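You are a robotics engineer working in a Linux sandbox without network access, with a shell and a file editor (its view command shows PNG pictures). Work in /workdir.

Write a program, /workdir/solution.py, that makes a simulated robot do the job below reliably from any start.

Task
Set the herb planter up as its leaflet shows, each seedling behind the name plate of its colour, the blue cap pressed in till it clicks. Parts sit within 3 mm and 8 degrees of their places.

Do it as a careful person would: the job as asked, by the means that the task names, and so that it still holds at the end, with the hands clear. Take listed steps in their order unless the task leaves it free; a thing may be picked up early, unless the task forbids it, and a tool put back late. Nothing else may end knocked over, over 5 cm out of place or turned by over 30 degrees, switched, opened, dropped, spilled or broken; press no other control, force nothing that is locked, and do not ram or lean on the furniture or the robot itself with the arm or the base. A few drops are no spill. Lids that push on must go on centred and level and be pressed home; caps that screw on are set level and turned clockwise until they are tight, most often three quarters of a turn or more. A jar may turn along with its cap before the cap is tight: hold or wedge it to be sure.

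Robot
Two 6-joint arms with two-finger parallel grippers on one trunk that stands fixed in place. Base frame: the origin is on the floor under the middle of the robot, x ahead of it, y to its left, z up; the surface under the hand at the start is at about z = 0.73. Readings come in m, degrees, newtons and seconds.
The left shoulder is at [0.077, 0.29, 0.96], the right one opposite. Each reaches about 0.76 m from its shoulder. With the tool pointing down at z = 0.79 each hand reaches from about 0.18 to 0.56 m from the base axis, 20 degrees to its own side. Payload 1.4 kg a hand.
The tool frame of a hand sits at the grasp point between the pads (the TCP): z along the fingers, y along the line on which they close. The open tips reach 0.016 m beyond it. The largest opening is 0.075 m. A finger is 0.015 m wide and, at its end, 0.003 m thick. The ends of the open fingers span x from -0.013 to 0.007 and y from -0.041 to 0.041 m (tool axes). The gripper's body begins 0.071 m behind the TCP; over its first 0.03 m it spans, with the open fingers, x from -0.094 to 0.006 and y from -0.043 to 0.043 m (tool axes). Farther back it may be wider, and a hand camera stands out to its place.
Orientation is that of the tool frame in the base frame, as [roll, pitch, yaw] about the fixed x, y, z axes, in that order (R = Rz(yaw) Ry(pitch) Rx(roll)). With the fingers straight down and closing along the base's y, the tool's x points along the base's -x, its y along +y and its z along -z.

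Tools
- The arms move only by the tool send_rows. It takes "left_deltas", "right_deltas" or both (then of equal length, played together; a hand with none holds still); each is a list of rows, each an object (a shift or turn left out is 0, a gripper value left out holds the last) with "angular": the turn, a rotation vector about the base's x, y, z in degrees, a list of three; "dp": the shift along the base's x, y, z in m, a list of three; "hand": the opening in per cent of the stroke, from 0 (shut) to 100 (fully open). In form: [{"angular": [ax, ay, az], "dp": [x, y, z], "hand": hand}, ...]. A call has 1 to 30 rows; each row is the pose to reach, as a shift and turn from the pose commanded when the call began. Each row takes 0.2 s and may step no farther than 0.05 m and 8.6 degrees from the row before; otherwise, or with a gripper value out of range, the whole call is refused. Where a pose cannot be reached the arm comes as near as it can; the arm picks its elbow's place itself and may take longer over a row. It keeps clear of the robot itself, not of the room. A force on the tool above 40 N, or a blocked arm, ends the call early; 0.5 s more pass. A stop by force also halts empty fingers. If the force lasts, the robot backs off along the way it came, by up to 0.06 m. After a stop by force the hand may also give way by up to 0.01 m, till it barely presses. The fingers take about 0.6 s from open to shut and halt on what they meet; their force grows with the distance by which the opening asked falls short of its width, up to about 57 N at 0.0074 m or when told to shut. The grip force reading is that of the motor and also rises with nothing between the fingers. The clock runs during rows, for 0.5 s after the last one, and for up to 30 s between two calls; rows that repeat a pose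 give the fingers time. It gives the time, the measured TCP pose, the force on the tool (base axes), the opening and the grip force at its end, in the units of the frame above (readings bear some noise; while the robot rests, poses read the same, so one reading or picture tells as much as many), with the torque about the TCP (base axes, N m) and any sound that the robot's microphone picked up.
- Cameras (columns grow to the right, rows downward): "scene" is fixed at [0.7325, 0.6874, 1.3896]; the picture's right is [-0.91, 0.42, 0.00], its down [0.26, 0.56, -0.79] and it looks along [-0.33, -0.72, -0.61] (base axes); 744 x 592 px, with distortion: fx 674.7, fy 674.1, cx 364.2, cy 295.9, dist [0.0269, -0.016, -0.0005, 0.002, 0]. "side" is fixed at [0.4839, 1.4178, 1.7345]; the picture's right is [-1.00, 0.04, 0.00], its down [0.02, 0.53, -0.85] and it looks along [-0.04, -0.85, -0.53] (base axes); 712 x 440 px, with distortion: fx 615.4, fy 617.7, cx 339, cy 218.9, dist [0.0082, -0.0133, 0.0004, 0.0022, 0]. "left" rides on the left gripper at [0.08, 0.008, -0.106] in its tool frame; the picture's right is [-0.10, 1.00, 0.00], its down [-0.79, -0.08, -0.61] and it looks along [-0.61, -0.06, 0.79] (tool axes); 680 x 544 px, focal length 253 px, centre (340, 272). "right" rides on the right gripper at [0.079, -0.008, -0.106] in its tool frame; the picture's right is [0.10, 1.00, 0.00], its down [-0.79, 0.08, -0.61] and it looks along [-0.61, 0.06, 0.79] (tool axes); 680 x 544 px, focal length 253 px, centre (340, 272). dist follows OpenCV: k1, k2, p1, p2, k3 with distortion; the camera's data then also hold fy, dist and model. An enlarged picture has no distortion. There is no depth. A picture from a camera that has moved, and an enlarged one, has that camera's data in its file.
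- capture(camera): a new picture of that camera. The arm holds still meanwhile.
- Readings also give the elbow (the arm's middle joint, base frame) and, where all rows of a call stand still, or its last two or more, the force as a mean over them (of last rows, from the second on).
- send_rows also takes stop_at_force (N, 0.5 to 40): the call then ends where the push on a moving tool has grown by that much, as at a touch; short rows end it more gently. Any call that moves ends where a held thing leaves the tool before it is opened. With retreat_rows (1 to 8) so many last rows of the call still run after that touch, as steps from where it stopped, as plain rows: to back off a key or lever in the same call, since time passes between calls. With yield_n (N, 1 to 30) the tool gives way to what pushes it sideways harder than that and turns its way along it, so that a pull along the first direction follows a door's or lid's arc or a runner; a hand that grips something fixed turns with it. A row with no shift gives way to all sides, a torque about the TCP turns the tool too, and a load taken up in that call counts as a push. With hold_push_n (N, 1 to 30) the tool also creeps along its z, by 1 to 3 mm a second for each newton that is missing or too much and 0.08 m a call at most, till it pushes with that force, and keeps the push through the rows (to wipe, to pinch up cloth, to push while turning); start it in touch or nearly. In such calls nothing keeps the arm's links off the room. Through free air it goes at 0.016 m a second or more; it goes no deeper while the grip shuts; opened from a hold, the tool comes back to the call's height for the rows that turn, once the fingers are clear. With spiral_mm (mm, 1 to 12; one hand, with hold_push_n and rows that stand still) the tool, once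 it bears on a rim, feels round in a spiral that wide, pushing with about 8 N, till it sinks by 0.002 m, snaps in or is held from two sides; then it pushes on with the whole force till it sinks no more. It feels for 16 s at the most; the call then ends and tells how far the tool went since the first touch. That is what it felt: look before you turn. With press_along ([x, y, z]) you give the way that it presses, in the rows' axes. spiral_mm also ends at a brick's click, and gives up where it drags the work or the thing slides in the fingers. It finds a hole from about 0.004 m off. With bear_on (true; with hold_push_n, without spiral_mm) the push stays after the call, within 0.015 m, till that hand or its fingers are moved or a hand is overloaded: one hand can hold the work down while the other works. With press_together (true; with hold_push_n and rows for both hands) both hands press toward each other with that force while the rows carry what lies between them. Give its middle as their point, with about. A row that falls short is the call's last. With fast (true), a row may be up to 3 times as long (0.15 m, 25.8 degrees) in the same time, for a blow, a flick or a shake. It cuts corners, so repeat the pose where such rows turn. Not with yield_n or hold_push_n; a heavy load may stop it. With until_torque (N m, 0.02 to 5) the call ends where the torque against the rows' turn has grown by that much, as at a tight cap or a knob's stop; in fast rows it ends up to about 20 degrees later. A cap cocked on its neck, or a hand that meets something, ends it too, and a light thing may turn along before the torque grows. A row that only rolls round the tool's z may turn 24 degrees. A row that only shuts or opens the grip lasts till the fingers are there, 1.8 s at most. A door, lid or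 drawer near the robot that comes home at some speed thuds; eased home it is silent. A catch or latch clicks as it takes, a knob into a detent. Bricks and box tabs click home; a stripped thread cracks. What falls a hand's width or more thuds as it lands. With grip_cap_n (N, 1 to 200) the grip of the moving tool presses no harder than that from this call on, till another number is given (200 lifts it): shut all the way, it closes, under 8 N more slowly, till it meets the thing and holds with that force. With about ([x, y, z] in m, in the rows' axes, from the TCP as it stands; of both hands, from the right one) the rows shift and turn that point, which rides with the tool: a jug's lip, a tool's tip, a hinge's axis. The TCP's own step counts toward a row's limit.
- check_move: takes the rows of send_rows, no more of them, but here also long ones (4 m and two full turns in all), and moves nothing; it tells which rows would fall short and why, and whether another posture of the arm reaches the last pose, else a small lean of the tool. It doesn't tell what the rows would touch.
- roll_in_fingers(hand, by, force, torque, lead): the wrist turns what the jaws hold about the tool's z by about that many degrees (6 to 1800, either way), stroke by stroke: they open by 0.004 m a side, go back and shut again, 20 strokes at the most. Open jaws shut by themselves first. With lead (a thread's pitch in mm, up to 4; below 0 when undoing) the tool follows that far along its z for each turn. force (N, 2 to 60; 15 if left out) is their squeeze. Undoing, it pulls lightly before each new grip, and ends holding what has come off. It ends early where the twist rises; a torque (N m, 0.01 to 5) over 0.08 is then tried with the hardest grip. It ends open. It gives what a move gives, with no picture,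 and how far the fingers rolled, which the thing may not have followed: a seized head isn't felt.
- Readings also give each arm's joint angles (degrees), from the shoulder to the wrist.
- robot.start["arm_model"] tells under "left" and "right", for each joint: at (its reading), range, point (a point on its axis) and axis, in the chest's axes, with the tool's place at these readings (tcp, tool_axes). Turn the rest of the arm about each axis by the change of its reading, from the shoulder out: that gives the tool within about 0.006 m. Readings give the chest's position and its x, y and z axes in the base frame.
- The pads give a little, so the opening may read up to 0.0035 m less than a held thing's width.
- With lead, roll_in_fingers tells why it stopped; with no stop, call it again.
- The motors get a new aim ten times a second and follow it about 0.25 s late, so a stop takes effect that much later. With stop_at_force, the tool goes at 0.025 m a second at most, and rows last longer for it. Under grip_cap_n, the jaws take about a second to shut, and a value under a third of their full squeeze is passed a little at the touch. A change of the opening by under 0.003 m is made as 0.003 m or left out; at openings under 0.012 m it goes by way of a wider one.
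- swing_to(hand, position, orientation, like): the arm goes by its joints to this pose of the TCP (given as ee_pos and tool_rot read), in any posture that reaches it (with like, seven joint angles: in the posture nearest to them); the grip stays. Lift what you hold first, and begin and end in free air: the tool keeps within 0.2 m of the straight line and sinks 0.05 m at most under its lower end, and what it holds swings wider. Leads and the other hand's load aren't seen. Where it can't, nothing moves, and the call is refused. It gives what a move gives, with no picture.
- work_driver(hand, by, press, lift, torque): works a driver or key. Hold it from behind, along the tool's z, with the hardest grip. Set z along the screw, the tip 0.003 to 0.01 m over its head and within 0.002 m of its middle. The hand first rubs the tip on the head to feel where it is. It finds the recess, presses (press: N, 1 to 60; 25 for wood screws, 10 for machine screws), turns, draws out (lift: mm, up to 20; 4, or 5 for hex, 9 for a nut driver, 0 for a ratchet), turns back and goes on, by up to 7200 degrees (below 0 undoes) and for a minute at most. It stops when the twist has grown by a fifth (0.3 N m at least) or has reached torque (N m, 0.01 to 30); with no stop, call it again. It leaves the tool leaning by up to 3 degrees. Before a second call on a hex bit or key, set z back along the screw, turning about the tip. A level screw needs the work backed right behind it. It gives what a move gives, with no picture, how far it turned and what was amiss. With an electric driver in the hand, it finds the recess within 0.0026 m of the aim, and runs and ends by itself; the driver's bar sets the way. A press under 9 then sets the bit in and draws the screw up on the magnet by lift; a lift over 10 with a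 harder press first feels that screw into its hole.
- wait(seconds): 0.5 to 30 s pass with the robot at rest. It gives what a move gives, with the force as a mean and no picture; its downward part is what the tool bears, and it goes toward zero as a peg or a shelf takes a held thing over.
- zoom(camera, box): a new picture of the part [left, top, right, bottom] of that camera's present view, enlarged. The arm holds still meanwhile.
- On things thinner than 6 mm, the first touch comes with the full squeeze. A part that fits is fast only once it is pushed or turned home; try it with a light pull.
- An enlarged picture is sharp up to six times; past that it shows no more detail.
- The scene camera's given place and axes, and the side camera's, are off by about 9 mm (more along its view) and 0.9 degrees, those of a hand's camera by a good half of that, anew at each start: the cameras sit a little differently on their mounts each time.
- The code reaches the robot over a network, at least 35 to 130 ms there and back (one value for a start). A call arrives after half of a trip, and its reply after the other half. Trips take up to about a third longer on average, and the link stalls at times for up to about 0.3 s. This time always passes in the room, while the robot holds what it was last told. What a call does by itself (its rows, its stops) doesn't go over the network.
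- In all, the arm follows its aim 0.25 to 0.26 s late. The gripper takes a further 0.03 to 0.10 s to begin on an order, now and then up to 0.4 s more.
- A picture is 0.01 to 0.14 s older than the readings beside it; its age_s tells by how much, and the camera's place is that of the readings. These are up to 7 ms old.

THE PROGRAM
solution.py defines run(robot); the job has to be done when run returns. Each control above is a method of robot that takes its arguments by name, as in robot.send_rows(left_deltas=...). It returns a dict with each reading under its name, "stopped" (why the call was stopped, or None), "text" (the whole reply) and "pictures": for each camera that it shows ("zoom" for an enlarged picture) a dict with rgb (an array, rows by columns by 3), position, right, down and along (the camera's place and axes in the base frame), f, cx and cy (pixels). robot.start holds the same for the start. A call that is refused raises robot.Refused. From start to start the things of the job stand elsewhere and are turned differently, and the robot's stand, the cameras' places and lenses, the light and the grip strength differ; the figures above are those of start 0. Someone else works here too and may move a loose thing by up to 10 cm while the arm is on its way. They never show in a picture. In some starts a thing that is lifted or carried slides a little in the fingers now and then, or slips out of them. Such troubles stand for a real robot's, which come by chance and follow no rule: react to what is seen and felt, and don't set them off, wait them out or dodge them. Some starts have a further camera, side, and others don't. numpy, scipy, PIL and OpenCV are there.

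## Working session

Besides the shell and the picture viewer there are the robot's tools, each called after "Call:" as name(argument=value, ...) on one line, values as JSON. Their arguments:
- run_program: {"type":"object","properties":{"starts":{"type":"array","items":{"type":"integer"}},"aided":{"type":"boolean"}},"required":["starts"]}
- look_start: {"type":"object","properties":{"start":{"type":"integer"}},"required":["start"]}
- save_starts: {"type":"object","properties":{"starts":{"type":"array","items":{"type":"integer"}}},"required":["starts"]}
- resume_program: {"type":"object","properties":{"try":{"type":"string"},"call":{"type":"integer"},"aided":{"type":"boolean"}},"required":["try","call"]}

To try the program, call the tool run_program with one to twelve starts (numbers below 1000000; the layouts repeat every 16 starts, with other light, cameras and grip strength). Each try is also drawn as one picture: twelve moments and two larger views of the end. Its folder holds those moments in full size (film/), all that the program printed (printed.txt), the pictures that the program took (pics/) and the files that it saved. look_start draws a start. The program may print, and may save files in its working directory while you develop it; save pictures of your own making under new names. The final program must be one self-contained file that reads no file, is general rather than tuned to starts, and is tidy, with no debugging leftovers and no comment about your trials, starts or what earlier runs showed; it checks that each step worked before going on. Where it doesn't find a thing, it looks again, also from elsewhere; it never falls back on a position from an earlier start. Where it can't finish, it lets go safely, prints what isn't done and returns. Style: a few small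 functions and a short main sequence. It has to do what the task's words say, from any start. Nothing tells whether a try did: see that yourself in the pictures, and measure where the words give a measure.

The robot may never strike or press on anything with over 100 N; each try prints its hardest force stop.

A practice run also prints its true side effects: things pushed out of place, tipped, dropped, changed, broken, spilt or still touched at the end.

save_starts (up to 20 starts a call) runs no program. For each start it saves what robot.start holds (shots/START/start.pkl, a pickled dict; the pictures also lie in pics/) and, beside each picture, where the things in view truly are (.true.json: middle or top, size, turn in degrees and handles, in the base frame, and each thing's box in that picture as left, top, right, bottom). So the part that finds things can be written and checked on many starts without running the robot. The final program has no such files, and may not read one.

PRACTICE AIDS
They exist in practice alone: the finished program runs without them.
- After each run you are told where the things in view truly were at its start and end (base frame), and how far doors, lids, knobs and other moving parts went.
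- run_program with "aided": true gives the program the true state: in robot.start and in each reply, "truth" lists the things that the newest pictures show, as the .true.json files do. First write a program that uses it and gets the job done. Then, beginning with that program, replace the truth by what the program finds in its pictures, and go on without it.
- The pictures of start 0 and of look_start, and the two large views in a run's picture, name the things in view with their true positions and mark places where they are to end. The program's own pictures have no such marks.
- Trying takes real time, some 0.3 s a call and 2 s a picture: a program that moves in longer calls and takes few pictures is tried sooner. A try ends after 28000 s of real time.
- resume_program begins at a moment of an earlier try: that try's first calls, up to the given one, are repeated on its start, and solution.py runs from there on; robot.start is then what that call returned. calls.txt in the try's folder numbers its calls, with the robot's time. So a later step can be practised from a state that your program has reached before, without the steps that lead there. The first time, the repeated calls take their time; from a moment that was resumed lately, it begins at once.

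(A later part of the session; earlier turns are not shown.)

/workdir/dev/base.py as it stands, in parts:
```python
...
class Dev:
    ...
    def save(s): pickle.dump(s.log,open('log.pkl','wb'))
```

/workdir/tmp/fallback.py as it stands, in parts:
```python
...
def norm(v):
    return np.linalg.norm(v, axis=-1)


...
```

```bash
cd /workdir; sed -n 740,1180p solution.py
```

```text
# How a part may shift in the fingers: as they close, as a rule and at worst.
CLOSING, PINCH, SLIDE = np.array([(.2, 2, .2, 2, .3, 2), (1, .5, 1, 1, 2, 1), (3, .5, 5, 2, 10, 2)])


class Trouble(Exception):
    """A step did not work out."""


def freedom(part):
    """A plate stays flat between the fingers."""
    return np.array([1, .1, 1, 0, 1, 0]) if part.shape is PLATE else 1


def blend(A, B, n=12):
    """Poses along the straight way from A to B."""
    s = np.linspace(0, 1, n)[:, None]
    path = twists(np.c_[A[:3, 3] + s * (B - A)[:3, 3], s * angles(B[:3, :3] @ A[:3, :3].T)])
    path[:, :3, :3] = path[:, :3, :3] @ A[:3, :3]
    return path


def difference(A, B):
    """The shift and the turn, in base axes, that take the pose A to the pose B."""
    return (B[..., :3, 3] - A[:3, 3],
            Rotation.from_matrix(B[..., :3, :3] @ A[:3, :3].T).as_rotvec(degrees=True))


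def paced(path, step, spin_step=7):
    """Poses of the path, one for each row, that start and end gently and are at most a step apart."""
    gaps = [max(norm(shift) / step, norm(spin) / spin_step) for shift, spin in map(difference, path, path[1:])]
    way, picked, at = np.r_[0, np.cumsum(gaps)] + np.arange(len(path)) * 1e-9, [], 0
    while at < way[-1] - 1e-6 or not picked:
        at = min(way[-1], at + min(1, .3 + .6 * at, .15 + .5 * (way[-1] - at)))
        k = min(np.interp(at, way, range(len(path))), len(path) - 1.000001)
        picked.append(blend(path[int(k)], path[int(k) + 1], 101)[round(100 * (k % 1))])
    return np.array(picked)


class Eye:
    """A camera. Its mover is the body that a fit shifts to set the camera's place right; doubt says by how many mm."""
    SLACK = np.array([1, 1, 1.5, .1, .1, .1])

    def __init__(self, robot, name, things):
        self.robot, self.name, self.things = robot, name, things
        self.camera = self.mover = Body(camera_pose(robot.start["pictures"][name]))
        self.wide, self.hiders, self.doubt = View(robot.start["pictures"][name], self.camera), [], 6

    def picture(self, box):
        if box:
            return self.robot.zoom(camera=self.name, box=box)["pictures"]["zoom"]
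        return self.robot.capture(camera=self.name)["pictures"][self.name]

    def view(self, point=None, span=None):
        """A new picture: the whole view, or an enlarged one that shows so many mm round the point."""
        self.mover.slack = self.doubt * self.SLACK
        if point is None:
            self.wide = View(self.picture(None), self.camera, self.hiders)
            return self.wide
        size, depth = self.wide.size, max(put(inv(self.camera.world), point)[2], 30)
        half = size / 2 * np.clip(span * self.wide.f / depth / size[0], 1 / 6, 1)
        middle = np.clip(self.wide.project(point) + .5, half, size - half)
        box = [float(v) for v in (*(middle - half), *(middle + half))]
        return View(self.picture(box), self.camera, self.hiders, self.wide.white)

    def register(self, view, spread=1, others=(), insist=False):
        """Set the camera's place right by the known things, and by the held one in other cameras' views.

        Returns whether the pictures then agree with them. If they do not, the best try is kept only where insisted on.
        """
        pairs, T, tries = [(view, b) for b in self.things if not b.held], self.mover.T, []
        pairs += [(other, b) for other in others for b in self.things if self.mover in b.chain()]
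        for attempt in (1, 1.7, .5):
            self.mover.T, self.mover.slack = T, self.SLACK * self.doubt * spread * attempt
            search(pairs, self.mover, self.things)
            with keeping(pairs, self.mover):
                fit(pairs, self.things, (5, 3, 2))
                scores = np.array([agreement([v], b, self.things) for v, b in pairs])
            good = (scores > .6).sum() >= np.clip((scores >= 0).sum() / 2, 1, 4)
            tries.append((good + np.nansum(scores ** 2), self.mover.T))
            if good:
                break
        self.mover.T, self.mover.slack = best_of(tries) if good or insist else T, self.SLACK * self.doubt
        return good

    def trust(self):
        """Keep what a fit has found out about the camera's place."""
        self.doubt = .3


class Arm(Eye):
    """One arm. Its hand's true stance is the one its motors read plus an offset, which each look sets right."""
    SLACK = np.array([1, 1, 1, .33, .33, .33])

    def __init__(self, robot, side, things):
        super().__init__(robot, side, things)
        self.shoulder = np.array([60, 300 if side == "left" else -300, 960.])
        self.hand = self.mover = Body(None)
        self.offset, self.read, self.still = np.zeros(6), None, True
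        self.held, self.held_gap = None, 0
        self.source = self.meant = None  # where the held part comes from and where it is to go
        self.helpers, self.shunned = [], []  # the other eyes; tool poses where a grip has failed
        self.radial_offsets, self.lack = [], 0  # the mm of full stretch that the arm lacks, going by its offsets
        self.note(robot.start)
        self.camera.attach(self.hand)

    def stance(self, T):
        return stance_of(T, self.shoulder) - self.offset

    def poses(self, stances):
        return poses_of(np.array(stances) + self.offset, self.shoulder)

    def note(self, reply):
        """Take in the readings of a reply."""
        R = Rotation.from_euler("xyz", reply[self.name + "_tool_rot"], degrees=True).as_matrix()
        read = pose(1000 * np.array(reply[self.name + "_ee_pos"]), R)
        shift, spin = difference(read if self.read is None else self.read, read)
        self.doubt = min(max(self.doubt, 4), self.doubt + norm(shift) / 70 + norm(spin) / 20)
        self.read, self.gap = read, 1000 * reply[self.name + "_finger_gap"]
        self.hand.T, self.hand.shape = self.poses([stance_of(read, self.shoulder)])[0], Hand(self.gap)

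    def trust(self):
        self.offset, self.doubt = stance_of(self.hand.T, self.shoulder) - stance_of(self.read, self.shoulder), .7
        self.radial_offsets.append(self.offset[1])
        self.lack = max(0, -2 * np.median(self.radial_offsets))

    def send(self, poses, opening=None, **options):
        """Play these tool poses as the rows of one call."""
        shifts, spins = difference(self.read, poses_of(within_reach(self.stance(np.array(poses)), 3), self.shoulder))
        hand = {} if opening is None else {"hand": float(np.clip(opening / .75, 0, 100))}
        rows = [{"dp": list(np.round(shift / 1000, 6)), "angular": list(np.round(spin, 3)), **hand}
                for shift, spin in zip(shifts, spins)]
        try:
            reply = self.robot.send_rows(**{self.name + "_deltas": rows}, **options)
        except self.robot.Refused as refusal:
            raise Trouble(f"a move was refused ({refusal})")
        self.note(reply)
        self.still = False
        if self.held and (self.gap < self.held_gap / 2 or "left the tool" in str(reply["stopped"])):
            part, self.held = self.held, None
            part.attach(None)
            self.things.remove(part)
            raise Trouble(f"the {part.name} slipped out of the fingers")
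        return reply

    def follow(self, path, *pace, **options):
        poses = paced(path, *pace)
        for _ in range(12):
            reply = self.send(poses[:30], **options)
            shift, spin = difference(poses[:30][-1], self.hand.T)
            if reply["stopped"] or norm(shift) > 40 or norm(spin) > 15:
                break
            if len(poses) <= 30:
                return
            poses = paced(np.array([self.hand.T, *poses[30:]]), *pace)
        raise Trouble("the arm did not get where it was sent")

    def move(self, T, step=15, **options):
        self.follow(blend(self.hand.T, T), step, **options)

    def creep(self, T):
        """Go to a near pose slowly, and again while the hand comes to rest off it."""
        for _ in range(3):
            if norm(difference(T, self.hand.T)[0]) > 2:
                self.move(T, 5)

    def run_up(self, T):
        """A pose a little above and beside this one. Coming from there, every joint's friction acts the same way."""
        return self.poses([self.stance(T) + (.6, 1, 11, 0, 1.7, 2.4)])[0]

    def settle(self, T):
        """Come down to a near pose by way of its run-up. A hand that is higher than that goes sideways first."""
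        via = self.run_up(T)
        over = raised(via, max(self.hand.T[2, 3] - via[2, 3], 0))
        rows = [*paced(blend(self.hand.T, over), 20), *paced(blend(over, via), 20), via]
        self.send(rows + list(blend(via, T, 9)[[3, 6, 7, 8]]))

    def fingers(self, opening, **options):
        return self.send([self.hand.T] * 2, opening, **options)

    def route(self, T, bodies, ample):
        """The lowest way up, round the trunk and down to the pose that leaves ample room, or else the roomiest."""
        points = np.vstack([self.hand.shape.skin] + ([put(self.held.T, self.held.shape.skin)] if self.held else []))
        ends, ways = np.array([self.hand.T, T]), []
        for height in np.arange(ends[:, 2, 3].min(), TABLE + 300, 15):
            start, end = self.stance(ends)
            tops = self.stance(np.array([raised(E, max(height - E[2, 3], 0)) for E in ends]))
            stances = np.vstack([np.linspace(a, b, n, endpoint=False) for a, b, n in
                                 ((start, tops[0], 6), (*tops, 40), (tops[1], end, 6))])
            stances = within_reach(stances, min(20, *leeway(np.array([start, end]))[0]))
            path = np.vstack([self.poses(stances), [T]])
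            room = clearances(puts(path[6:47], points), [b for b in bodies if b is not self.held], ample).min(0)
            wanting = np.r_[ample - room, -3 * leeway(stances)[1].min()].clip(0)
            ways.append((-wanting @ wanting - height, path))
            if room.min() >= ample:
                break
        return best_of(ways)

    def travel(self, T, bodies, **options):
        """Go to a far pose. A moving hand dips and sways, so with the long lid it goes higher and more slowly."""
        ample, *pace = (55, 20, 4) if self.held and self.held.shape is LID else (35, 35, 7)
        self.follow(np.vstack([self.route(self.run_up(T), bodies, ample), [T]]), *pace, **options)

    def view(self, point=None, span=None):
        """As for any camera, once the arm has come to rest."""
        for _ in range(8):
            if not self.still:
                before = self.read
                self.note(self.robot.wait(seconds=.5))
                self.still = norm(difference(before, self.read)[0]) < .35
        return super().view(point, span)

    def calibrate(self):
        """Find how the camera really sits on its mount, from the fingers' edges at two openings."""
        pairs, mount = [], Body(self.camera.T, slack=(3, 3, 6, .4, .4, .4))
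        for opening in (26, 75):
            self.fingers(opening)
            pairs.append((View(self.picture([240., 190., 440., 350.]), mount), Body(np.eye(4), self.hand.shape)))
        search(pairs, mount)
        fit(pairs)
        self.camera.T = mount.T

    def refit(self, views, subject, kept):
        """Fit the hand and the things to the views. Search wider where the subject or the held part fits badly."""
        things, held, helped = self.things, self.held, len(views) > 2
        self.hand.slack = min(self.doubt, 2) * self.SLACK
        if helped and subject and subject.shape in (TROUGH, PLATE) and subject.chain()[-1].shape is TROUGH:
            trough = subject.chain()[-1]
            realign(views, trough, 4 * trough.world[:3, 0], (-1, 1), things)
        fit([(view, b) for view in views for b in things if not b.held], things, (7, 5, 3, 2, 2), kept)
        if subject and showing(views, subject, things) < (.9 if helped else .7):
            refind(views, subject, subject, subject.slack, things)
        if held and showing(views, held, things) < .8:
            refind(views, held, held.parent, SLIDE * freedom(held), things)
        if held and helped and showing(views[2:], held, things, 2) < .5:
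            self.register(views[0], 2, views[2:])
        if held and helped and showing(views[2:], held, things, 2) < .5:  # its own camera cannot tell how far it is
            sight = (self.hand.T - self.camera.world)[:3, 3]
            realign(views, held.parent, 3 * sight / norm(sight), (-3, -2, -1, 1, 2, 3), things)

    def look(self, subject, focus, helped=False):
        """Take pictures, refit the hand and the subject to them and return them.

        The other cameras help where that is asked for, and where the hand's own does not show the subject. They also
        do where it shows nothing else, as a move of the subject would then pass for an error of the hand.
        """
        things, held = self.things, self.held
        helpers = [eye for eye in self.helpers * helped if eye.doubt <= 2 or eye.register(eye.view())]
        views = [self.view(), self.view(focus, 160)]
        if held and not agreement(views, held, things) > .7:
            refind(views, held, held.parent, SLIDE * freedom(held), things)
        for eye in helpers:
            eye.doubt = min(eye.doubt, 2)
            views.append(eye.view(focus, 260))
        believed, alone = self.hand.T, False
        if self.doubt > 2:
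            self.register(views[0], 1, views[2:], insist=True)
            alone = not any(agreement(views[:1], b, things) > .5 for b in things if b is not subject and not b.held)
        kept = None if helpers else [self.hand] + (subject.chain() if subject else [])
        self.refit(views, subject, kept)
        least = .75 if subject and subject.shape is LID else .55
        if subject and not helped and (alone or showing(views, subject, things) < least):
            self.hand.T = believed
            return self.look(subject, focus, helped=True)
        if subject and alone and 0 < showing(views[2:], subject, things, 1) < .5:
            self.hand.T = believed
            raise Trouble(f"the {subject.name} is not where it was")
        fit([(view, b) for view in views for b in things], things, (3, 2, 2), kept)
        for eye in [self] + helpers:
            eye.trust()
        return views


# ---------------------------------------------------------------- finding things on the table

HERBS = {"basil": "purple", "chives": "green", "thyme": "yellow"}
LEAFLET = [[f"{herb} plate" for herb in HERBS], ["lid"], ["cap"], ["dipstick"], ["cup 1", "cup 2", "cup 3"],
           [f"{herb} seedling" for herb in HERBS]]
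# For each kind of part: how deep it goes into its seat and its play there.
DEPTH = {PLATE: 10, LID: 7.2, CAP: 6.7, STICK: 52, CUP: 35.8, POT: 39.5}
PLAY = {PLATE: .6, LID: 1, CAP: .3, STICK: .7, CUP: 2, POT: 2.3}
CUP_RIM_Z = LID_Z[1] + CUP.top - DEPTH[CUP]
SETTLED = np.array([1, 1, .5, .5, .5, 1])  # the slack of a part that has been seen in its seat
MIDDLE = np.array([470, 0, 750.])


class Thing(Body):
    """A thing of the kit. A part has a holder that it goes on, and its seat's mouth there."""

    def __init__(self, name, shape, colour, holder=None, mouth=None):
        super().__init__(None, shape, name=name, colour=colour)
        self.holder, self.seat, self.troubles = holder, holder and raised(pose(mouth), -DEPTH[shape]), 0

    @property
    def home(self):
        return self.holder.world @ self.seat


def new_kit():
    """The things by name, in the order in which they are looked for."""
    trough = Thing("trough", TROUGH, "cream")
    lid = Thing("lid", LID, "wood", trough, (0, 0, RIM_Z))
    cups = [Thing(f"cup {k + 1}", CUP, "black", lid, (x, 0, LID_Z[1])) for k, x in enumerate(CUP_X)]
    pots = [Thing(f"{herb} seedling", POT, HERBS[herb], lid, (x, 0, CUP_RIM_Z)) for herb, x in zip(HERBS, CUP_X)]
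    plates = [Thing(f"{herb} plate", PLATE, HERBS[herb], trough, (x, SLOT_Y, SLOT_Z)) for herb, x in zip(HERBS, CUP_X)]
    things = [trough, lid, Thing("rack", RACK, "wood"), Thing("cap", CAP, "blue", lid, (CAP_X, 0, LID_Z[1])),
              Thing("dipstick", STICK, "red", lid, (STICK_X, 0, LID_Z[1])), Thing("dipstick block", STAND, "wood")]
    return {thing.name: thing for thing in things + cups + pots + plates}


def table_slack(shape, shift=2):
    return shift * np.array([1, 1, 0, 0, 0, 0 if isinstance(shape, Lathe) else 70 / norm(shape.hi[:2] + 40)])


def seat_slack(shape):
    return np.array([1.5, .6, 3, 3, 7, 1] if shape is PLATE else [PLAY[shape]] * 2 + [3, 3, 3, 1])


def places(body, kit, known):
    """Where such a thing can stand: rough poses, each with the shifts to try from it and their step."""
    rack, stick = kit["rack"], kit["dipstick"]
    if body.shape is PLATE:
        return [(raised(rack.world, 6), grid(range(-90, 91, 4), [0], [0]) @ rack.world[:3, :3].T, 4)] * (rack in known)
    if body.shape is STAND:
        return [(pose((*stick.world[:2, 3], TABLE), turn(0, 0, spin)), np.zeros((1, 3)), 4)
                for spin in range(0, 90, 10)] * (stick in known)
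    spins, step = {TROUGH: (360, 9), LID: (360, 9), RACK: (180, 9)}.get(body.shape, (1, 4.5))
    shifts = grid(*[np.arange(-90, 90, step)] * 2, [0])
    middles = list(grid(range(220, 761, 180), range(-360, 361, 180), [TABLE + 6 * (body.shape is STICK)]))
    middles += [body.home[:3, 3]] if body.shape is LID and body.T is not None and body.holder in known else []
    return [(pose(middle, turn(0, 0, spin)), shifts, step) for middle in middles for spin in range(0, spins, 8)]


def scan(views, body, places, known):
    """The likeliest poses of the thing, from a coarse look at every place."""
    found = []
    for body.T, shifts, step in places:
        scores = []
        for view in views:
            back = inv(view.camera.world)
            Q, kinds = marks(view, body, None, 60)
            level = int(np.clip(np.log2(step * view.f / norm(put(back, body.T[:3, 3]))) - .5, 0, 4))
            evidence = view.evidence((Q + (shifts @ back[:3, :3].T)[:, None]).astype(np.float32), kinds, level)
            scores.append(np.sqrt(evidence[:, kinds < 8].mean(1) * (evidence[:, kinds >= 8].mean(1) + .02)))
        score = np.mean(scores, 0)
        found += [(score[k], pose(shifts[k]) @ body.T) for k in np.argsort(-score)[:3000 // len(places)]]
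    picked = []
    for _, T in sorted(found, key=lambda entry: -entry[0]):
        if len(picked) < 8 and all(norm(T[:3, 3] - U[:3, 3]) > 25 or T[:3, 0] @ U[:3, 0] < .9 for U in picked):
            picked += [] if taken(body, T, known) else [T]
    return picked


def rate(views, body, others):
    """The thing's certainty when each camera may give a little."""
    pairs = [(view, body) for view in views]
    with keeping(pairs):
        fit(pairs, others, (3, 2))
        return certainty(views, body, others)


def taken(body, T, known):
    """Whether the middle of the thing, at the pose T, would lie within another one."""
    middle = put(T, (body.shape.lo + body.shape.hi) / 2)
    return any(box_dist(put(inv(b.world), middle), b.shape.lo, b.shape.hi) < 4
               for b in known if b.shape is not STICK and body not in b.chain())


def in_seat(views, part, known):
    """Whether the part shows at its seat. It is then left there, in the pose that fits best."""
    part.T, part.parent, part.slack = part.seat, part.holder, seat_slack(part.shape)
    refind(views, part, part, part.slack, known)
    part.slack = np.minimum(part.slack, SETTLED)
    return rate(views, part, known) > .8


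def find(views, body, kit, known):
    """Look for a thing at its seat and all over the table, and add it to the known ones if it is there."""
    if body.T is not None and body.holder in known and in_seat(views, body, known):
        return known.append(body)
    least = {POT: .84, TROUGH: .95}.get(body.shape, .7)  # a jar is much like a pot, the leaflet's foot like a trough
    best, body.parent = (least, None), None
    for body.T in scan(views, body, places(body, kit, known), known):
        body.slack = table_slack(body.shape, 6)
        search([(view, body) for view in views], body, known)
        sure = rate(views, body, known)
        if sure > best[0] and not taken(body, body.T, known):
            best = sure, body.T
        if best[0] > max(.9, least + .1):
            break
    if best[1] is not None:
        body.T, body.slack = best[1], table_slack(body.shape)
        known.append(body)


def adjust(views, known, anchors, shift=None):
    """Fit the cameras and all known things together. With a shift, things may move that far on the table."""
    slacks = {body: body.slack for body in known}
    for body in known:
        body.slack = table_slack(body.shape, shift) if shift else body.slack
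    fit([(view, b) for view in views for b in known if not b.held], known, (4, 3, 3, 2, 2), anchors=anchors)
    for body, slack in slacks.items():
        body.slack = slack


def take_stock(sights, kit, known):
    """Bring the known things up to date from one new view of each eye."""
    first, anchors, views = not known, {eye.mover: eye.mover.T for eye, _ in sights}, []
    for eye, view in sights:
        if not known or eye.doubt <= 2 or eye.register(view, 1 + first):
            views.append(view)
            adjust(views, known, anchors, 40 * first)
        for body in kit.values():
            if first and len(known) < 6 and body not in known and body.shape is not TROUGH:  # too faint for one view
                find(views, body, kit, known)
                adjust(views, known, anchors, 40)
    for body in [b for b in kit.values() if not b.held]:
        if body in known and not any(b.name and b not in known for b in body.chain()):
            least = .8 if body.shape in (TROUGH, LID) else .6  # long things also fit partly where they are not
            if certainty(views, body, known) < least + .1:
                refind(views, body, body, 2 * body.slack + np.array([0, 0, 3, 0, 2, 0]) * (body.shape is LID), known)
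            if not certainty(views, body, known) < least:
                continue
        if body in known:
            known.remove(body)
        find(views, body, kit, known)
    adjust(views, known, anchors, 10 * first)
    for eye, view in sights:
        if view in views and known:
            eye.trust()


# ---------------------------------------------------------------- picking and placing

DOWN = [0, 0, -1]
SQUEEZE = {PLATE: 60, LID: 60, CAP: 60, STICK: 45, CUP: 15, POT: 15}  # newtons
# Where the lid lies to draw a part nearer: with its end hole round a seedling, or on a cup with two pegs behind it.
CATCHES = {POT: [pose((-CUP_X[0], 0, 8))], CUP: [pose((99, 0, 35), turn(0, 0, spin)) for spin in (0, 180)]}
# How far a part that sits in its seat may seem to be off: sideways, in height and in degrees.
SEATED = {PLATE: (5, 2.5, 8), LID: (5, 2, 1.5), CAP: (2.5, 2.2, 6), STICK: (4, 3, 7), CUP: (3.5, 3, 7), POT: (4, 4, 7)}
```

Call:
run_program(starts=[320,321,322,323,324,325,326,327])

```text
start 320: the program ran to its end; ended at 663 s after 639 calls; force stops 0; side effects: none; picture: runs/069_start320/film.png
truly, at the start (base frame, m): planter lid middle [0.541, -0.115, 0.738], turned 41.0 degrees; growing cup middle [0.648, 0.197, 0.752], turned 88.0 degrees; basil seedling middle [0.34, -0.168, 0.772], turned 163.0 degrees; basil name plate middle [0.321, 0.049, 0.754], turned -138.0 degrees; growing cup middle [0.548, 0.158, 0.752], turned -19.0 degrees; chives seedling middle [0.415, -0.271, 0.772], turned -166.0 degrees; chives name plate middle [0.432, 0.15, 0.754], turned -138.0 degrees; growing cup middle [0.712, 0.023, 0.752], turned 175.0 degrees; thyme seedling middle [0.284, -0.136, 0.772], turned -150.0 degrees; thyme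 name plate middle [0.376, 0.1, 0.754], turned -138.0 degrees; dipstick middle [0.282, -0.018, 0.77], turned -126.0 degrees; filler cap middle [0.217, -0.115, 0.74], turned 85.0 degrees; label rack middle [0.376, 0.1, 0.738], turned -138.0 degrees; dipstick block middle [0.282, -0.018, 0.744], turned -126.0 degrees; planter trough middle [0.464, -0.026, 0.761], turned -135.0 degrees; wooden tray middle [0.17, -0.339, 0.747], turned -135.0 degrees
truly, at the end (base frame, m): planter lid middle [0.474, -0.035, 0.793], turned -135.0 degrees; growing cup middle [0.495, -0.015, 0.787], turned 89.0 degrees; basil seedling middle [0.539, 0.03, 0.811], turned -160.0 degrees; basil name plate middle [0.5, 0.067, 0.756], turned -135.0 degrees; growing cup middle [0.449, -0.061, 0.787], turned -20.0 degrees; chives seedling middle [0.494, -0.016, 0.811], turned -130.0 degrees; chives name plate middle [0.455, 0.022, 0.756], turned -135.0 degrees; growing cup middle [0.54, 0.029, 0.787], turned -148.0 degrees; thyme seedling middle [0.449, -0.062, 0.811], turned -162.0 degrees; thyme name plate middle [0.41, -0.023, 0.756], turned -135.0 degrees; dipstick middle [0.392, -0.118, 0.783], turned -138.0 degrees; filler cap middle [0.413, -0.096, 0.804], turned 14.0 degrees; wooden tray middle [0.17, -0.339, 0.747], turned -135.0 degrees; label rack middle [0.377, 0.099, 0.738], turned -138.0 degrees; dipstick block middle [0.285, -0.014, 0.744], turned -126.0 degrees; planter trough middle [0.464, -0.026, 0.761], turned -135.0 degrees
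The planter is set up.

start 321: the program ran to its end; ended at 745 s after 748 calls; force stops 0; side effects: none; picture: runs/069_start321/film.png
truly, at the start (base frame, m): planter lid middle [0.686, 0.042, 0.738], turned 134.0 degrees; growing cup middle [0.226, 0.096, 0.752], turned -73.0 degrees; basil seedling middle [0.63, -0.11, 0.772], turned -76.0 degrees; basil name plate middle [0.4, -0.103, 0.754], turned -57.0 degrees; growing cup middle [0.303, 0.157, 0.752], turned -87.0 degrees; chives seedling middle [0.722, -0.089, 0.772], turned -65.0 degrees; chives name plate middle [0.319, 0.024, 0.754], turned -57.0 degrees; growing cup middle [0.461, 0.215, 0.752], turned -85.0 degrees; thyme seedling middle [0.57, -0.162, 0.772], turned -67.0 degrees; thyme name plate middle [0.36, -0.04, 0.754], turned -57.0 degrees; dipstick middle [0.497, -0.14, 0.77], turned -22.0 degrees; filler cap middle [0.512, -0.232, 0.74], turned -10.0 degrees; lemon jar middle [0.212, 0.29, 0.753], turned -45.0 degrees; plum jar middle [0.152, 0.23, 0.753], turned -63.0 degrees; label rack middle [0.36, -0.04, 0.738], turned -57.0 degrees; planter trough middle [0.485, 0.004, 0.761], turned -45.0 degrees
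truly, at the end (base frame, m): planter lid middle [0.496, 0.014, 0.793], turned -45.0 degrees; growing cup middle [0.477, 0.034, 0.787], turned 60.0 degrees; basil seedling middle [0.431, 0.078, 0.811], turned -75.0 degrees; basil name plate middle [0.392, 0.042, 0.756], turned -45.0 degrees; growing cup middle [0.522, -0.011, 0.787], turned -95.0 degrees; chives seedling middle [0.477, 0.034, 0.811], turned -55.0 degrees; chives name plate middle [0.436, -0.004, 0.756], turned -45.0 degrees; growing cup middle [0.43, 0.079, 0.787], turned -122.0 degrees; thyme seedling middle [0.522, -0.012, 0.811], turned -46.0 degrees; thyme name plate middle [0.482, -0.05, 0.756], turned -45.0 degrees; dipstick middle [0.578, -0.069, 0.783], turned -10.0 degrees; filler cap middle [0.557, -0.047, 0.804], turned 17.0 degrees; address label middle [0.332, 0.46, 0.805], turned -45.0 degrees; fig jar middle [0.272, 0.35, 0.753], turned -27.0 degrees; lemon jar middle [0.212, 0.29, 0.753], turned -45.0 degrees; label feeder middle [0.351, 0.478, 0.767], turned -45.0 degrees
Looking again, as the cup 3 is not where it was.
The planter is set up.

start 322: the program ran to its end; ended at 721 s after 665 calls; force stops 0; side effects: none; picture: runs/069_start322/film.png
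truly, at the start (base frame, m): planter lid middle [0.548, -0.139, 0.738], turned -150.0 degrees; growing cup middle [0.605, 0.104, 0.752], turned -69.0 degrees; basil seedling middle [0.355, -0.177, 0.772], turned 2.0 degrees; basil name plate middle [0.346, 0.056, 0.754], turned -132.0 degrees; growing cup middle [0.733, 0.061, 0.752], turned -33.0 degrees; chives seedling middle [0.314, -0.237, 0.772], turned -131.0 degrees; chives name plate middle [0.445, 0.169, 0.754], turned -132.0 degrees; growing cup middle [0.727, 0.159, 0.752], turned 47.0 degrees; thyme seedling middle [0.274, -0.188, 0.772], turned -122.0 degrees; thyme name plate middle [0.396, 0.113, 0.754], turned -132.0 degrees; dipstick middle [0.275, 0.0, 0.77], turned -147.0 degrees; filler cap middle [0.224, -0.044, 0.74], turned 78.0 degrees; dipstick block middle [0.275, 0.0, 0.744], turned -147.0 degrees; label rack middle [0.396, 0.113, 0.738], turned -132.0 degrees; planter trough middle [0.464, -0.026, 0.761], turned -135.0 degrees; wooden tray middle [0.17, -0.339, 0.747], turned -135.0 degrees
truly, at the end (base frame, m): planter lid middle [0.474, -0.035, 0.793], turned -135.0 degrees; growing cup middle [0.494, -0.016, 0.787], turned -57.0 degrees; basil seedling middle [0.54, 0.03, 0.811], turned 39.0 degrees; basil name plate middle [0.501, 0.068, 0.756], turned -135.0 degrees; growing cup middle [0.539, 0.029, 0.787], turned -11.0 degrees; chives seedling middle [0.495, -0.016, 0.811], turned -131.0 degrees; chives name plate middle [0.455, 0.022, 0.756], turned -135.0 degrees; growing cup middle [0.449, -0.061, 0.787], turned -25.0 degrees; thyme seedling middle [0.45, -0.061, 0.811], turned -134.0 degrees; thyme name plate middle [0.41, -0.024, 0.756], turned -135.0 degrees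; dipstick middle [0.393, -0.117, 0.783], turned -171.0 degrees; filler cap middle [0.414, -0.096, 0.804], turned -143.0 degrees; wooden tray middle [0.17, -0.339, 0.747], turned -135.0 degrees; label rack middle [0.399, 0.11, 0.738], turned -132.0 degrees; dipstick block middle [0.278, 0.003, 0.744], turned -147.0 degrees; planter trough middle [0.464, -0.026, 0.761], turned -135.0 degrees
The planter is set up.

start 323: the program ran to its end; ended at 1061 s after 945 calls; force stops 0; side effects: none; picture: runs/069_start323/film.png
truly, at the start (base frame, m): planter lid middle [0.583, 0.15, 0.738], turned -46.0 degrees; growing cup middle [0.295, 0.153, 0.752], turned -88.0 degrees; basil seedling middle [0.712, -0.113, 0.772], turned -75.0 degrees; basil name plate middle [0.467, -0.103, 0.754], turned -45.0 degrees; growing cup middle [0.413, 0.315, 0.752], turned -113.0 degrees; chives seedling middle [0.753, -0.066, 0.772], turned -87.0 degrees; chives name plate middle [0.361, 0.003, 0.754], turned -45.0 degrees; growing cup middle [0.739, 0.132, 0.752], turned 137.0 degrees; thyme seedling middle [0.609, -0.131, 0.772], turned -30.0 degrees; thyme name plate middle [0.414, -0.05, 0.754], turned -45.0 degrees; dipstick middle [0.521, -0.165, 0.77], turned -30.0 degrees; filler cap middle [0.52, -0.082, 0.74], turned -34.0 degrees; plum jar middle [0.187, 0.265, 0.753], turned -63.0 degrees; lemon jar middle [0.247, 0.325, 0.753], turned -45.0 degrees; label rack middle [0.414, -0.05, 0.738], turned -45.0 degrees; planter trough middle [0.52, 0.04, 0.761], turned -45.0 degrees
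truly, at the end (base frame, m): planter lid middle [0.532, 0.051, 0.793], turned -46.0 degrees; growing cup middle [0.556, 0.025, 0.787], turned -61.0 degrees; basil seedling middle [0.468, 0.117, 0.811], turned -27.0 degrees; basil name plate middle [0.429, 0.079, 0.756], turned -46.0 degrees; growing cup middle [0.468, 0.116, 0.787], turned -160.0 degrees; chives seedling middle [0.513, 0.072, 0.811], turned -10.0 degrees; chives name plate middle [0.473, 0.034, 0.756], turned -46.0 degrees; growing cup middle [0.513, 0.072, 0.787], turned 101.0 degrees; thyme seedling middle [0.557, 0.026, 0.811], turned -6.0 degrees; thyme name plate middle [0.518, -0.012, 0.756], turned -46.0 degrees; dipstick middle [0.614, -0.032, 0.783], turned -19.0 degrees; filler cap middle [0.592, -0.01, 0.804], turned -28.0 degrees; address label middle [0.368, 0.495, 0.805], turned -45.0 degrees; fig jar middle [0.308, 0.385, 0.753], turned -27.0 degrees; lemon jar middle [0.247, 0.325, 0.753], turned -45.0 degrees; lime jar middle [0.247, 0.445, 0.753], turned -36.0 degrees
Not seen in place: basil plate.

start 324: the program ran to its end; ended at 662 s after 629 calls; force stops 0; side effects: none; picture: runs/069_start324/film.png
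truly, at the start (base frame, m): planter lid middle [0.626, 0.033, 0.738], turned -38.0 degrees; growing cup middle [0.242, 0.07, 0.752], turned 48.0 degrees; basil seedling middle [0.663, -0.143, 0.772], turned -50.0 degrees; basil name plate middle [0.427, -0.11, 0.754], turned -32.0 degrees; growing cup middle [0.403, 0.156, 0.752], turned 139.0 degrees; chives seedling middle [0.728, -0.18, 0.772], turned -151.0 degrees; chives name plate middle [0.3, -0.031, 0.754], turned -32.0 degrees; growing cup middle [0.31, 0.111, 0.752], turned -69.0 degrees; thyme seedling middle [0.678, -0.225, 0.772], turned -59.0 degrees; thyme name plate middle [0.363, -0.07, 0.754], turned -32.0 degrees; dipstick middle [0.499, -0.219, 0.77], turned -48.0 degrees; filler cap middle [0.551, -0.271, 0.74], turned -78.0 degrees; label rack middle [0.363, -0.07, 0.738], turned -32.0 degrees; dipstick block middle [0.499, -0.219, 0.744], turned -48.0 degrees; plum jar middle [0.187, 0.194, 0.753], turned -63.0 degrees; lemon jar middle [0.247, 0.255, 0.753], turned -45.0 degrees
truly, at the end (base frame, m): planter lid middle [0.531, -0.021, 0.793], turned -45.0 degrees; growing cup middle [0.555, -0.047, 0.787], turned -23.0 degrees; basil seedling middle [0.466, 0.044, 0.811], turned -62.0 degrees; basil name plate middle [0.427, 0.006, 0.756], turned -45.0 degrees; growing cup middle [0.466, 0.044, 0.787], turned 115.0 degrees; chives seedling middle [0.511, -0.002, 0.811], turned -126.0 degrees; chives name plate middle [0.472, -0.04, 0.756], turned -45.0 degrees; growing cup middle [0.51, -0.001, 0.787], turned -64.0 degrees; thyme seedling middle [0.556, -0.047, 0.811], turned -49.0 degrees; thyme name plate middle [0.518, -0.085, 0.756], turned -46.0 degrees; dipstick middle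 [0.613, -0.103, 0.783], turned -72.0 degrees; filler cap middle [0.591, -0.082, 0.804], turned -84.0 degrees; address label middle [0.368, 0.424, 0.805], turned -45.0 degrees; fig jar middle [0.308, 0.315, 0.753], turned -27.0 degrees; lime jar middle [0.247, 0.375, 0.753], turned -36.0 degrees; label feeder middle [0.386, 0.443, 0.767], turned -45.0 degrees
The planter is set up.

start 325: the program ran to its end; ended at 895 s after 819 calls; force stops 0; side effects: none; picture: runs/069_start325/film.png
truly, at the start (base frame, m): planter lid middle [0.488, 0.14, 0.738], turned -136.0 degrees; growing cup middle [0.32, -0.002, 0.752], turned -160.0 degrees; basil seedling middle [0.702, -0.198, 0.772], turned -37.0 degrees; basil name plate middle [0.509, -0.192, 0.754], turned -41.0 degrees; growing cup middle [0.48, 0.243, 0.752], turned -37.0 degrees; chives seedling middle [0.786, -0.102, 0.772], turned -20.0 degrees; chives name plate middle [0.396, -0.093, 0.754], turned -41.0 degrees; growing cup middle [0.359, 0.132, 0.752], turned 147.0 degrees; thyme seedling middle [0.656, -0.238, 0.772], turned -130.0 degrees; thyme name plate middle [0.453, -0.143, 0.754], turned -41.0 degrees; dipstick middle [0.546, -0.275, 0.77], turned -62.0 degrees; filler cap middle [0.622, -0.324, 0.74], turned -32.0 degrees; plum jar middle [0.223, 0.159, 0.753], turned -63.0 degrees; lemon jar middle [0.283, 0.219, 0.753], turned -45.0 degrees; cherry jar middle [0.163, 0.219, 0.753], turned -72.0 degrees; label rack middle [0.453, -0.143, 0.738], turned -41.0 degrees
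truly, at the end (base frame, m): planter lid middle [0.567, -0.057, 0.793], turned -45.0 degrees; growing cup middle [0.592, -0.083, 0.787], turned 165.0 degrees; basil seedling middle [0.502, 0.008, 0.811], turned -13.0 degrees; basil name plate middle [0.463, -0.03, 0.756], turned -45.0 degrees; growing cup middle [0.501, 0.008, 0.787], turned -73.0 degrees; chives seedling middle [0.548, -0.037, 0.811], turned 57.0 degrees; chives name plate middle [0.508, -0.075, 0.756], turned -45.0 degrees; growing cup middle [0.547, -0.036, 0.787], turned 123.0 degrees; thyme seedling middle [0.593, -0.082, 0.811], turned -118.0 degrees; thyme name plate middle [0.554, -0.12, 0.756], turned -45.0 degrees; dipstick middle [0.65, -0.139, 0.783], turned -62.0 degrees; filler cap middle [0.628, -0.117, 0.804], turned -32.0 degrees; address label middle [0.403, 0.389, 0.805], turned -45.0 degrees; fig jar middle [0.343, 0.279, 0.753], turned -27.0 degrees; lime jar middle [0.283, 0.339, 0.753], turned -36.0 degrees; label feeder middle [0.421, 0.407, 0.767], turned -45.0 degrees
The planter is set up.

start 326: the program ran to its end; ended at 706 s after 690 calls; force stops 0; side effects: none; picture: runs/069_start326/film.png
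truly, at the start (base frame, m): planter lid middle [0.552, -0.113, 0.738], turned -135.0 degrees; growing cup middle [0.648, 0.101, 0.752], turned -77.0 degrees; basil seedling middle [0.354, -0.185, 0.772], turned -158.0 degrees; basil name plate middle [0.347, 0.024, 0.754], turned -136.0 degrees; growing cup middle [0.737, 0.028, 0.752], turned 91.0 degrees; chives seedling middle [0.471, -0.287, 0.772], turned -118.0 degrees; chives name plate middle [0.455, 0.128, 0.754], turned -136.0 degrees; growing cup middle [0.61, -0.162, 0.752], turned 64.0 degrees; thyme seedling middle [0.257, -0.15, 0.772], turned 76.0 degrees; thyme name plate middle [0.401, 0.076, 0.754], turned -136.0 degrees; dipstick middle [0.27, -0.032, 0.77], turned -129.0 degrees; filler cap middle [0.2, -0.069, 0.74], turned -115.0 degrees; dipstick block middle [0.27, -0.032, 0.744], turned -129.0 degrees; planter trough middle [0.464, -0.026, 0.761], turned -135.0 degrees; label rack middle [0.401, 0.076, 0.738], turned -136.0 degrees; wooden tray middle [0.17, -0.339, 0.747], turned -135.0 degrees
truly, at the end (base frame, m): planter lid middle [0.474, -0.035, 0.793], turned -135.0 degrees; growing cup middle [0.495, -0.015, 0.787], turned -64.0 degrees; basil seedling middle [0.539, 0.03, 0.811], turned -123.0 degrees; basil name plate middle [0.501, 0.068, 0.756], turned -136.0 degrees; growing cup middle [0.449, -0.061, 0.787], turned 30.0 degrees; chives seedling middle [0.494, -0.016, 0.811], turned -83.0 degrees; chives name plate middle [0.455, 0.022, 0.756], turned -135.0 degrees; growing cup middle [0.539, 0.029, 0.787], turned 100.0 degrees; thyme seedling middle [0.449, -0.062, 0.811], turned 52.0 degrees; thyme name plate middle [0.41, -0.022, 0.756], turned -135.0 degrees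; dipstick middle [0.392, -0.118, 0.783], turned -141.0 degrees; filler cap middle [0.414, -0.096, 0.804], turned -74.0 degrees; wooden tray middle [0.17, -0.339, 0.747], turned -135.0 degrees; label rack middle [0.4, 0.077, 0.738], turned -135.0 degrees; dipstick block middle [0.273, -0.028, 0.744], turned -129.0 degrees; planter trough middle [0.464, -0.026, 0.761], turned -135.0 degrees
The planter is set up.

start 327: the program ran to its end; ended at 739 s after 712 calls; force stops 0; side effects: none; picture: runs/069_start327/film.png
truly, at the start (base frame, m): planter lid middle [0.647, -0.061, 0.738], turned 89.0 degrees; growing cup middle [0.475, 0.211, 0.752], turned 129.0 degrees; basil seedling middle [0.492, -0.219, 0.772], turned -115.0 degrees; basil name plate middle [0.336, -0.005, 0.754], turned -81.0 degrees; growing cup middle [0.569, 0.176, 0.752], turned 0.0 degrees; chives seedling middle [0.577, -0.16, 0.772], turned 90.0 degrees; chives name plate middle [0.312, 0.143, 0.754], turned -81.0 degrees; growing cup middle [0.494, 0.303, 0.752], turned 16.0 degrees; thyme seedling middle [0.402, -0.17, 0.772], turned -99.0 degrees; thyme name plate middle [0.324, 0.069, 0.754], turned -81.0 degrees; dipstick middle [0.299, -0.096, 0.77], turned -67.0 degrees; filler cap middle [0.382, -0.241, 0.74], turned -48.0 degrees; dipstick block middle [0.299, -0.096, 0.744], turned -67.0 degrees; label rack middle [0.324, 0.069, 0.738], turned -81.0 degrees; plum jar middle [0.37, 0.405, 0.753], turned -108.0 degrees; planter trough middle [0.446, 0.01, 0.761], turned -90.0 degrees
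truly, at the end (base frame, m): planter lid middle [0.461, 0.01, 0.793], turned -90.0 degrees; growing cup middle [0.46, -0.027, 0.787], turned 105.0 degrees; basil seedling middle [0.462, 0.102, 0.811], turned -79.0 degrees; basil name plate middle [0.407, 0.103, 0.756], turned -90.0 degrees; growing cup middle [0.461, 0.102, 0.787], turned -72.0 degrees; chives seedling middle [0.461, 0.038, 0.811], turned 114.0 degrees; chives name plate middle [0.406, 0.038, 0.756], turned -90.0 degrees; growing cup middle [0.46, 0.037, 0.787], turned -69.0 degrees; thyme seedling middle [0.461, -0.027, 0.811], turned -87.0 degrees; thyme name plate middle [0.407, -0.026, 0.756], turned -90.0 degrees; dipstick middle [0.462, -0.106, 0.783], turned -6.0 degrees; filler cap middle [0.461, -0.076, 0.804], turned -5.0 degrees; plum jar middle [0.37, 0.405, 0.753], turned -108.0 degrees; lemon jar middle [0.455, 0.405, 0.753], turned -90.0 degrees; cherry jar middle [0.37, 0.49, 0.753], turned -117.0 degrees; wooden tray middle [0.46, -0.42, 0.747], turned -90.0 degrees
The planter is set up.
```

View /workdir/runs/069_start323/film.png

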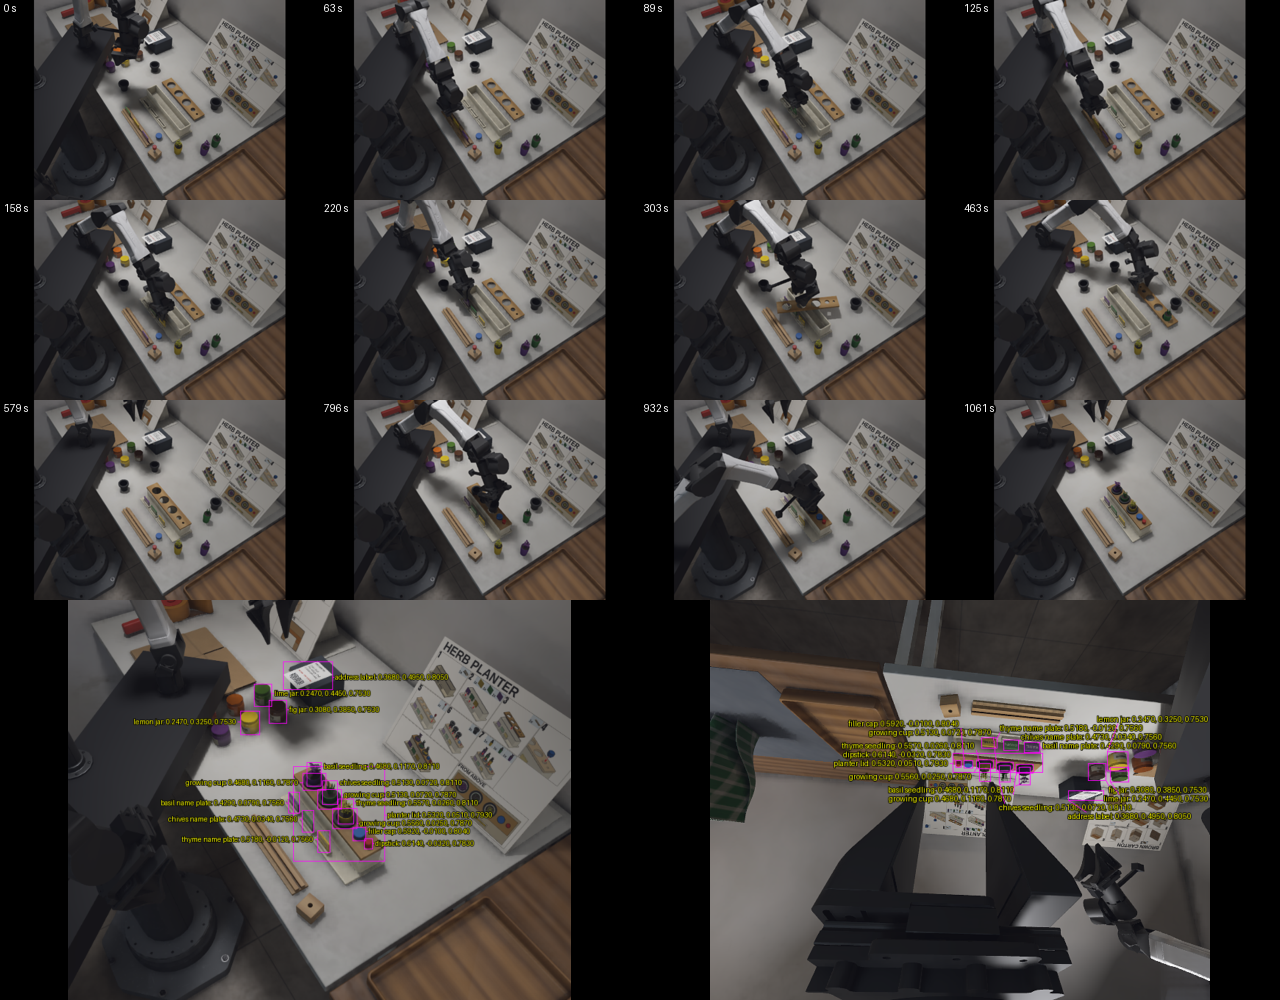

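```bash
cd /workdir; ls runs/069_start323; ls runs/069_start323/pics | tail -24; tail -30 runs/069_start323/calls.txt | cut -c1-150
```

```text
calls.txt
film
film.png
pics
printed.txt
solution.py
978_zoom.json
978_zoom.png
979_zoom.json
979_zoom.png
980_zoom.json
980_zoom.png
985_left.json
985_left.png
986_zoom.json
986_zoom.png
987_zoom.json
987_zoom.png
988_zoom.json
988_zoom.png
989_zoom.json
989_zoom.png
991_zoom.json
991_zoom.png
992_zoom.json
992_zoom.png
995_zoom.json
995_zoom.png
996_zoom.json
996_zoom.png
916 1038.1 s zoom
917 1038.2 s zoom
918 1038.3 s zoom
919 1041.5 s send_rows
920 1042.4 s send_rows
921 1043.2 s send_rows
922 1044.0 s send_rows
923 1044.9 s send_rows
924 1046.0 s wait
925 1046.1 s capture
926 1046.2 s zoom
927 1046.4 s zoom
928 1046.5 s zoom
929 1046.7 s zoom
930 1048.5 s send_rows
931 1050.3 s send_rows
932 1051.4 s wait
933 1052.6 s wait
934 1052.7 s capture
935 1052.8 s zoom
936 1053.0 s zoom
937 1053.1 s zoom
938 1053.2 s zoom
939 1058.3 s send_rows
940 1058.4 s zoom
941 1058.5 s zoom
942 1059.7 s wait
943 1060.8 s wait
944 1060.9 s zoom
945 1061.0 s zoom
```

```bash
cd /workdir; grep -h "\] end " runs/06[0-8]_start*/log.txt | wc -l; python3 - <<'E'
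import glob,re,numpy as np
for f in sorted(glob.glob('/workdir/runs/06[0-8]_start*/log.txt')):
    t=open(f).read()
    i=t.rfind('] end ')
    if i<0: continue
    s=t[i:].replace('\n',' ')
    out=[]
    for m in re.finditer(r'(\w+ plate) \[([^\]]*)\]',s):
        v=np.array(m.group(2).split(),float)
        a=(np.hypot(*v[:2]),abs(v[2]),np.linalg.norm(v[3:]))
        if a[0]>2.5 or a[1]>1.3 or a[2]>4: out.append((m.group(1),v.round(1).tolist()))
    if out: print(f.split('/')[3],out)
E
grep -l "Not seen" runs/0[5-6]*_start*/printed.txt
```

```text
31
067_start303 [('basil plate', [4.9, 0.7, -0.5, -0.2, -0.3, 1.1]), ('chives plate', [3.0, -0.1, -0.6, 0.1, 0.1, 0.9]), ('thyme plate', [3.3, -0.5, -0.3, -0.9, 0.8, 0.5])]
runs/052_start213/printed.txt
runs/057_start271/printed.txt
runs/058_start271/printed.txt
runs/059_start263/printed.txt
runs/065_start285/printed.txt
runs/067_start302/printed.txt
runs/069_start323/printed.txt
```

```bash
cd /workdir; python3 - <<'E'
from PIL import Image
ims=[Image.open(f'runs/069_start323/pics/{n}_zoom.png').convert('RGB') for n in (991,992,995,996)]
W=Image.new('RGB',(1400,1100))
for k,im in enumerate(ims):
    im.thumbnail((700,550)); W.paste(im,(700*(k%2),550*(k//2)))
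W.save('tmp/m0.png')
E
```

```text
(no output)
```

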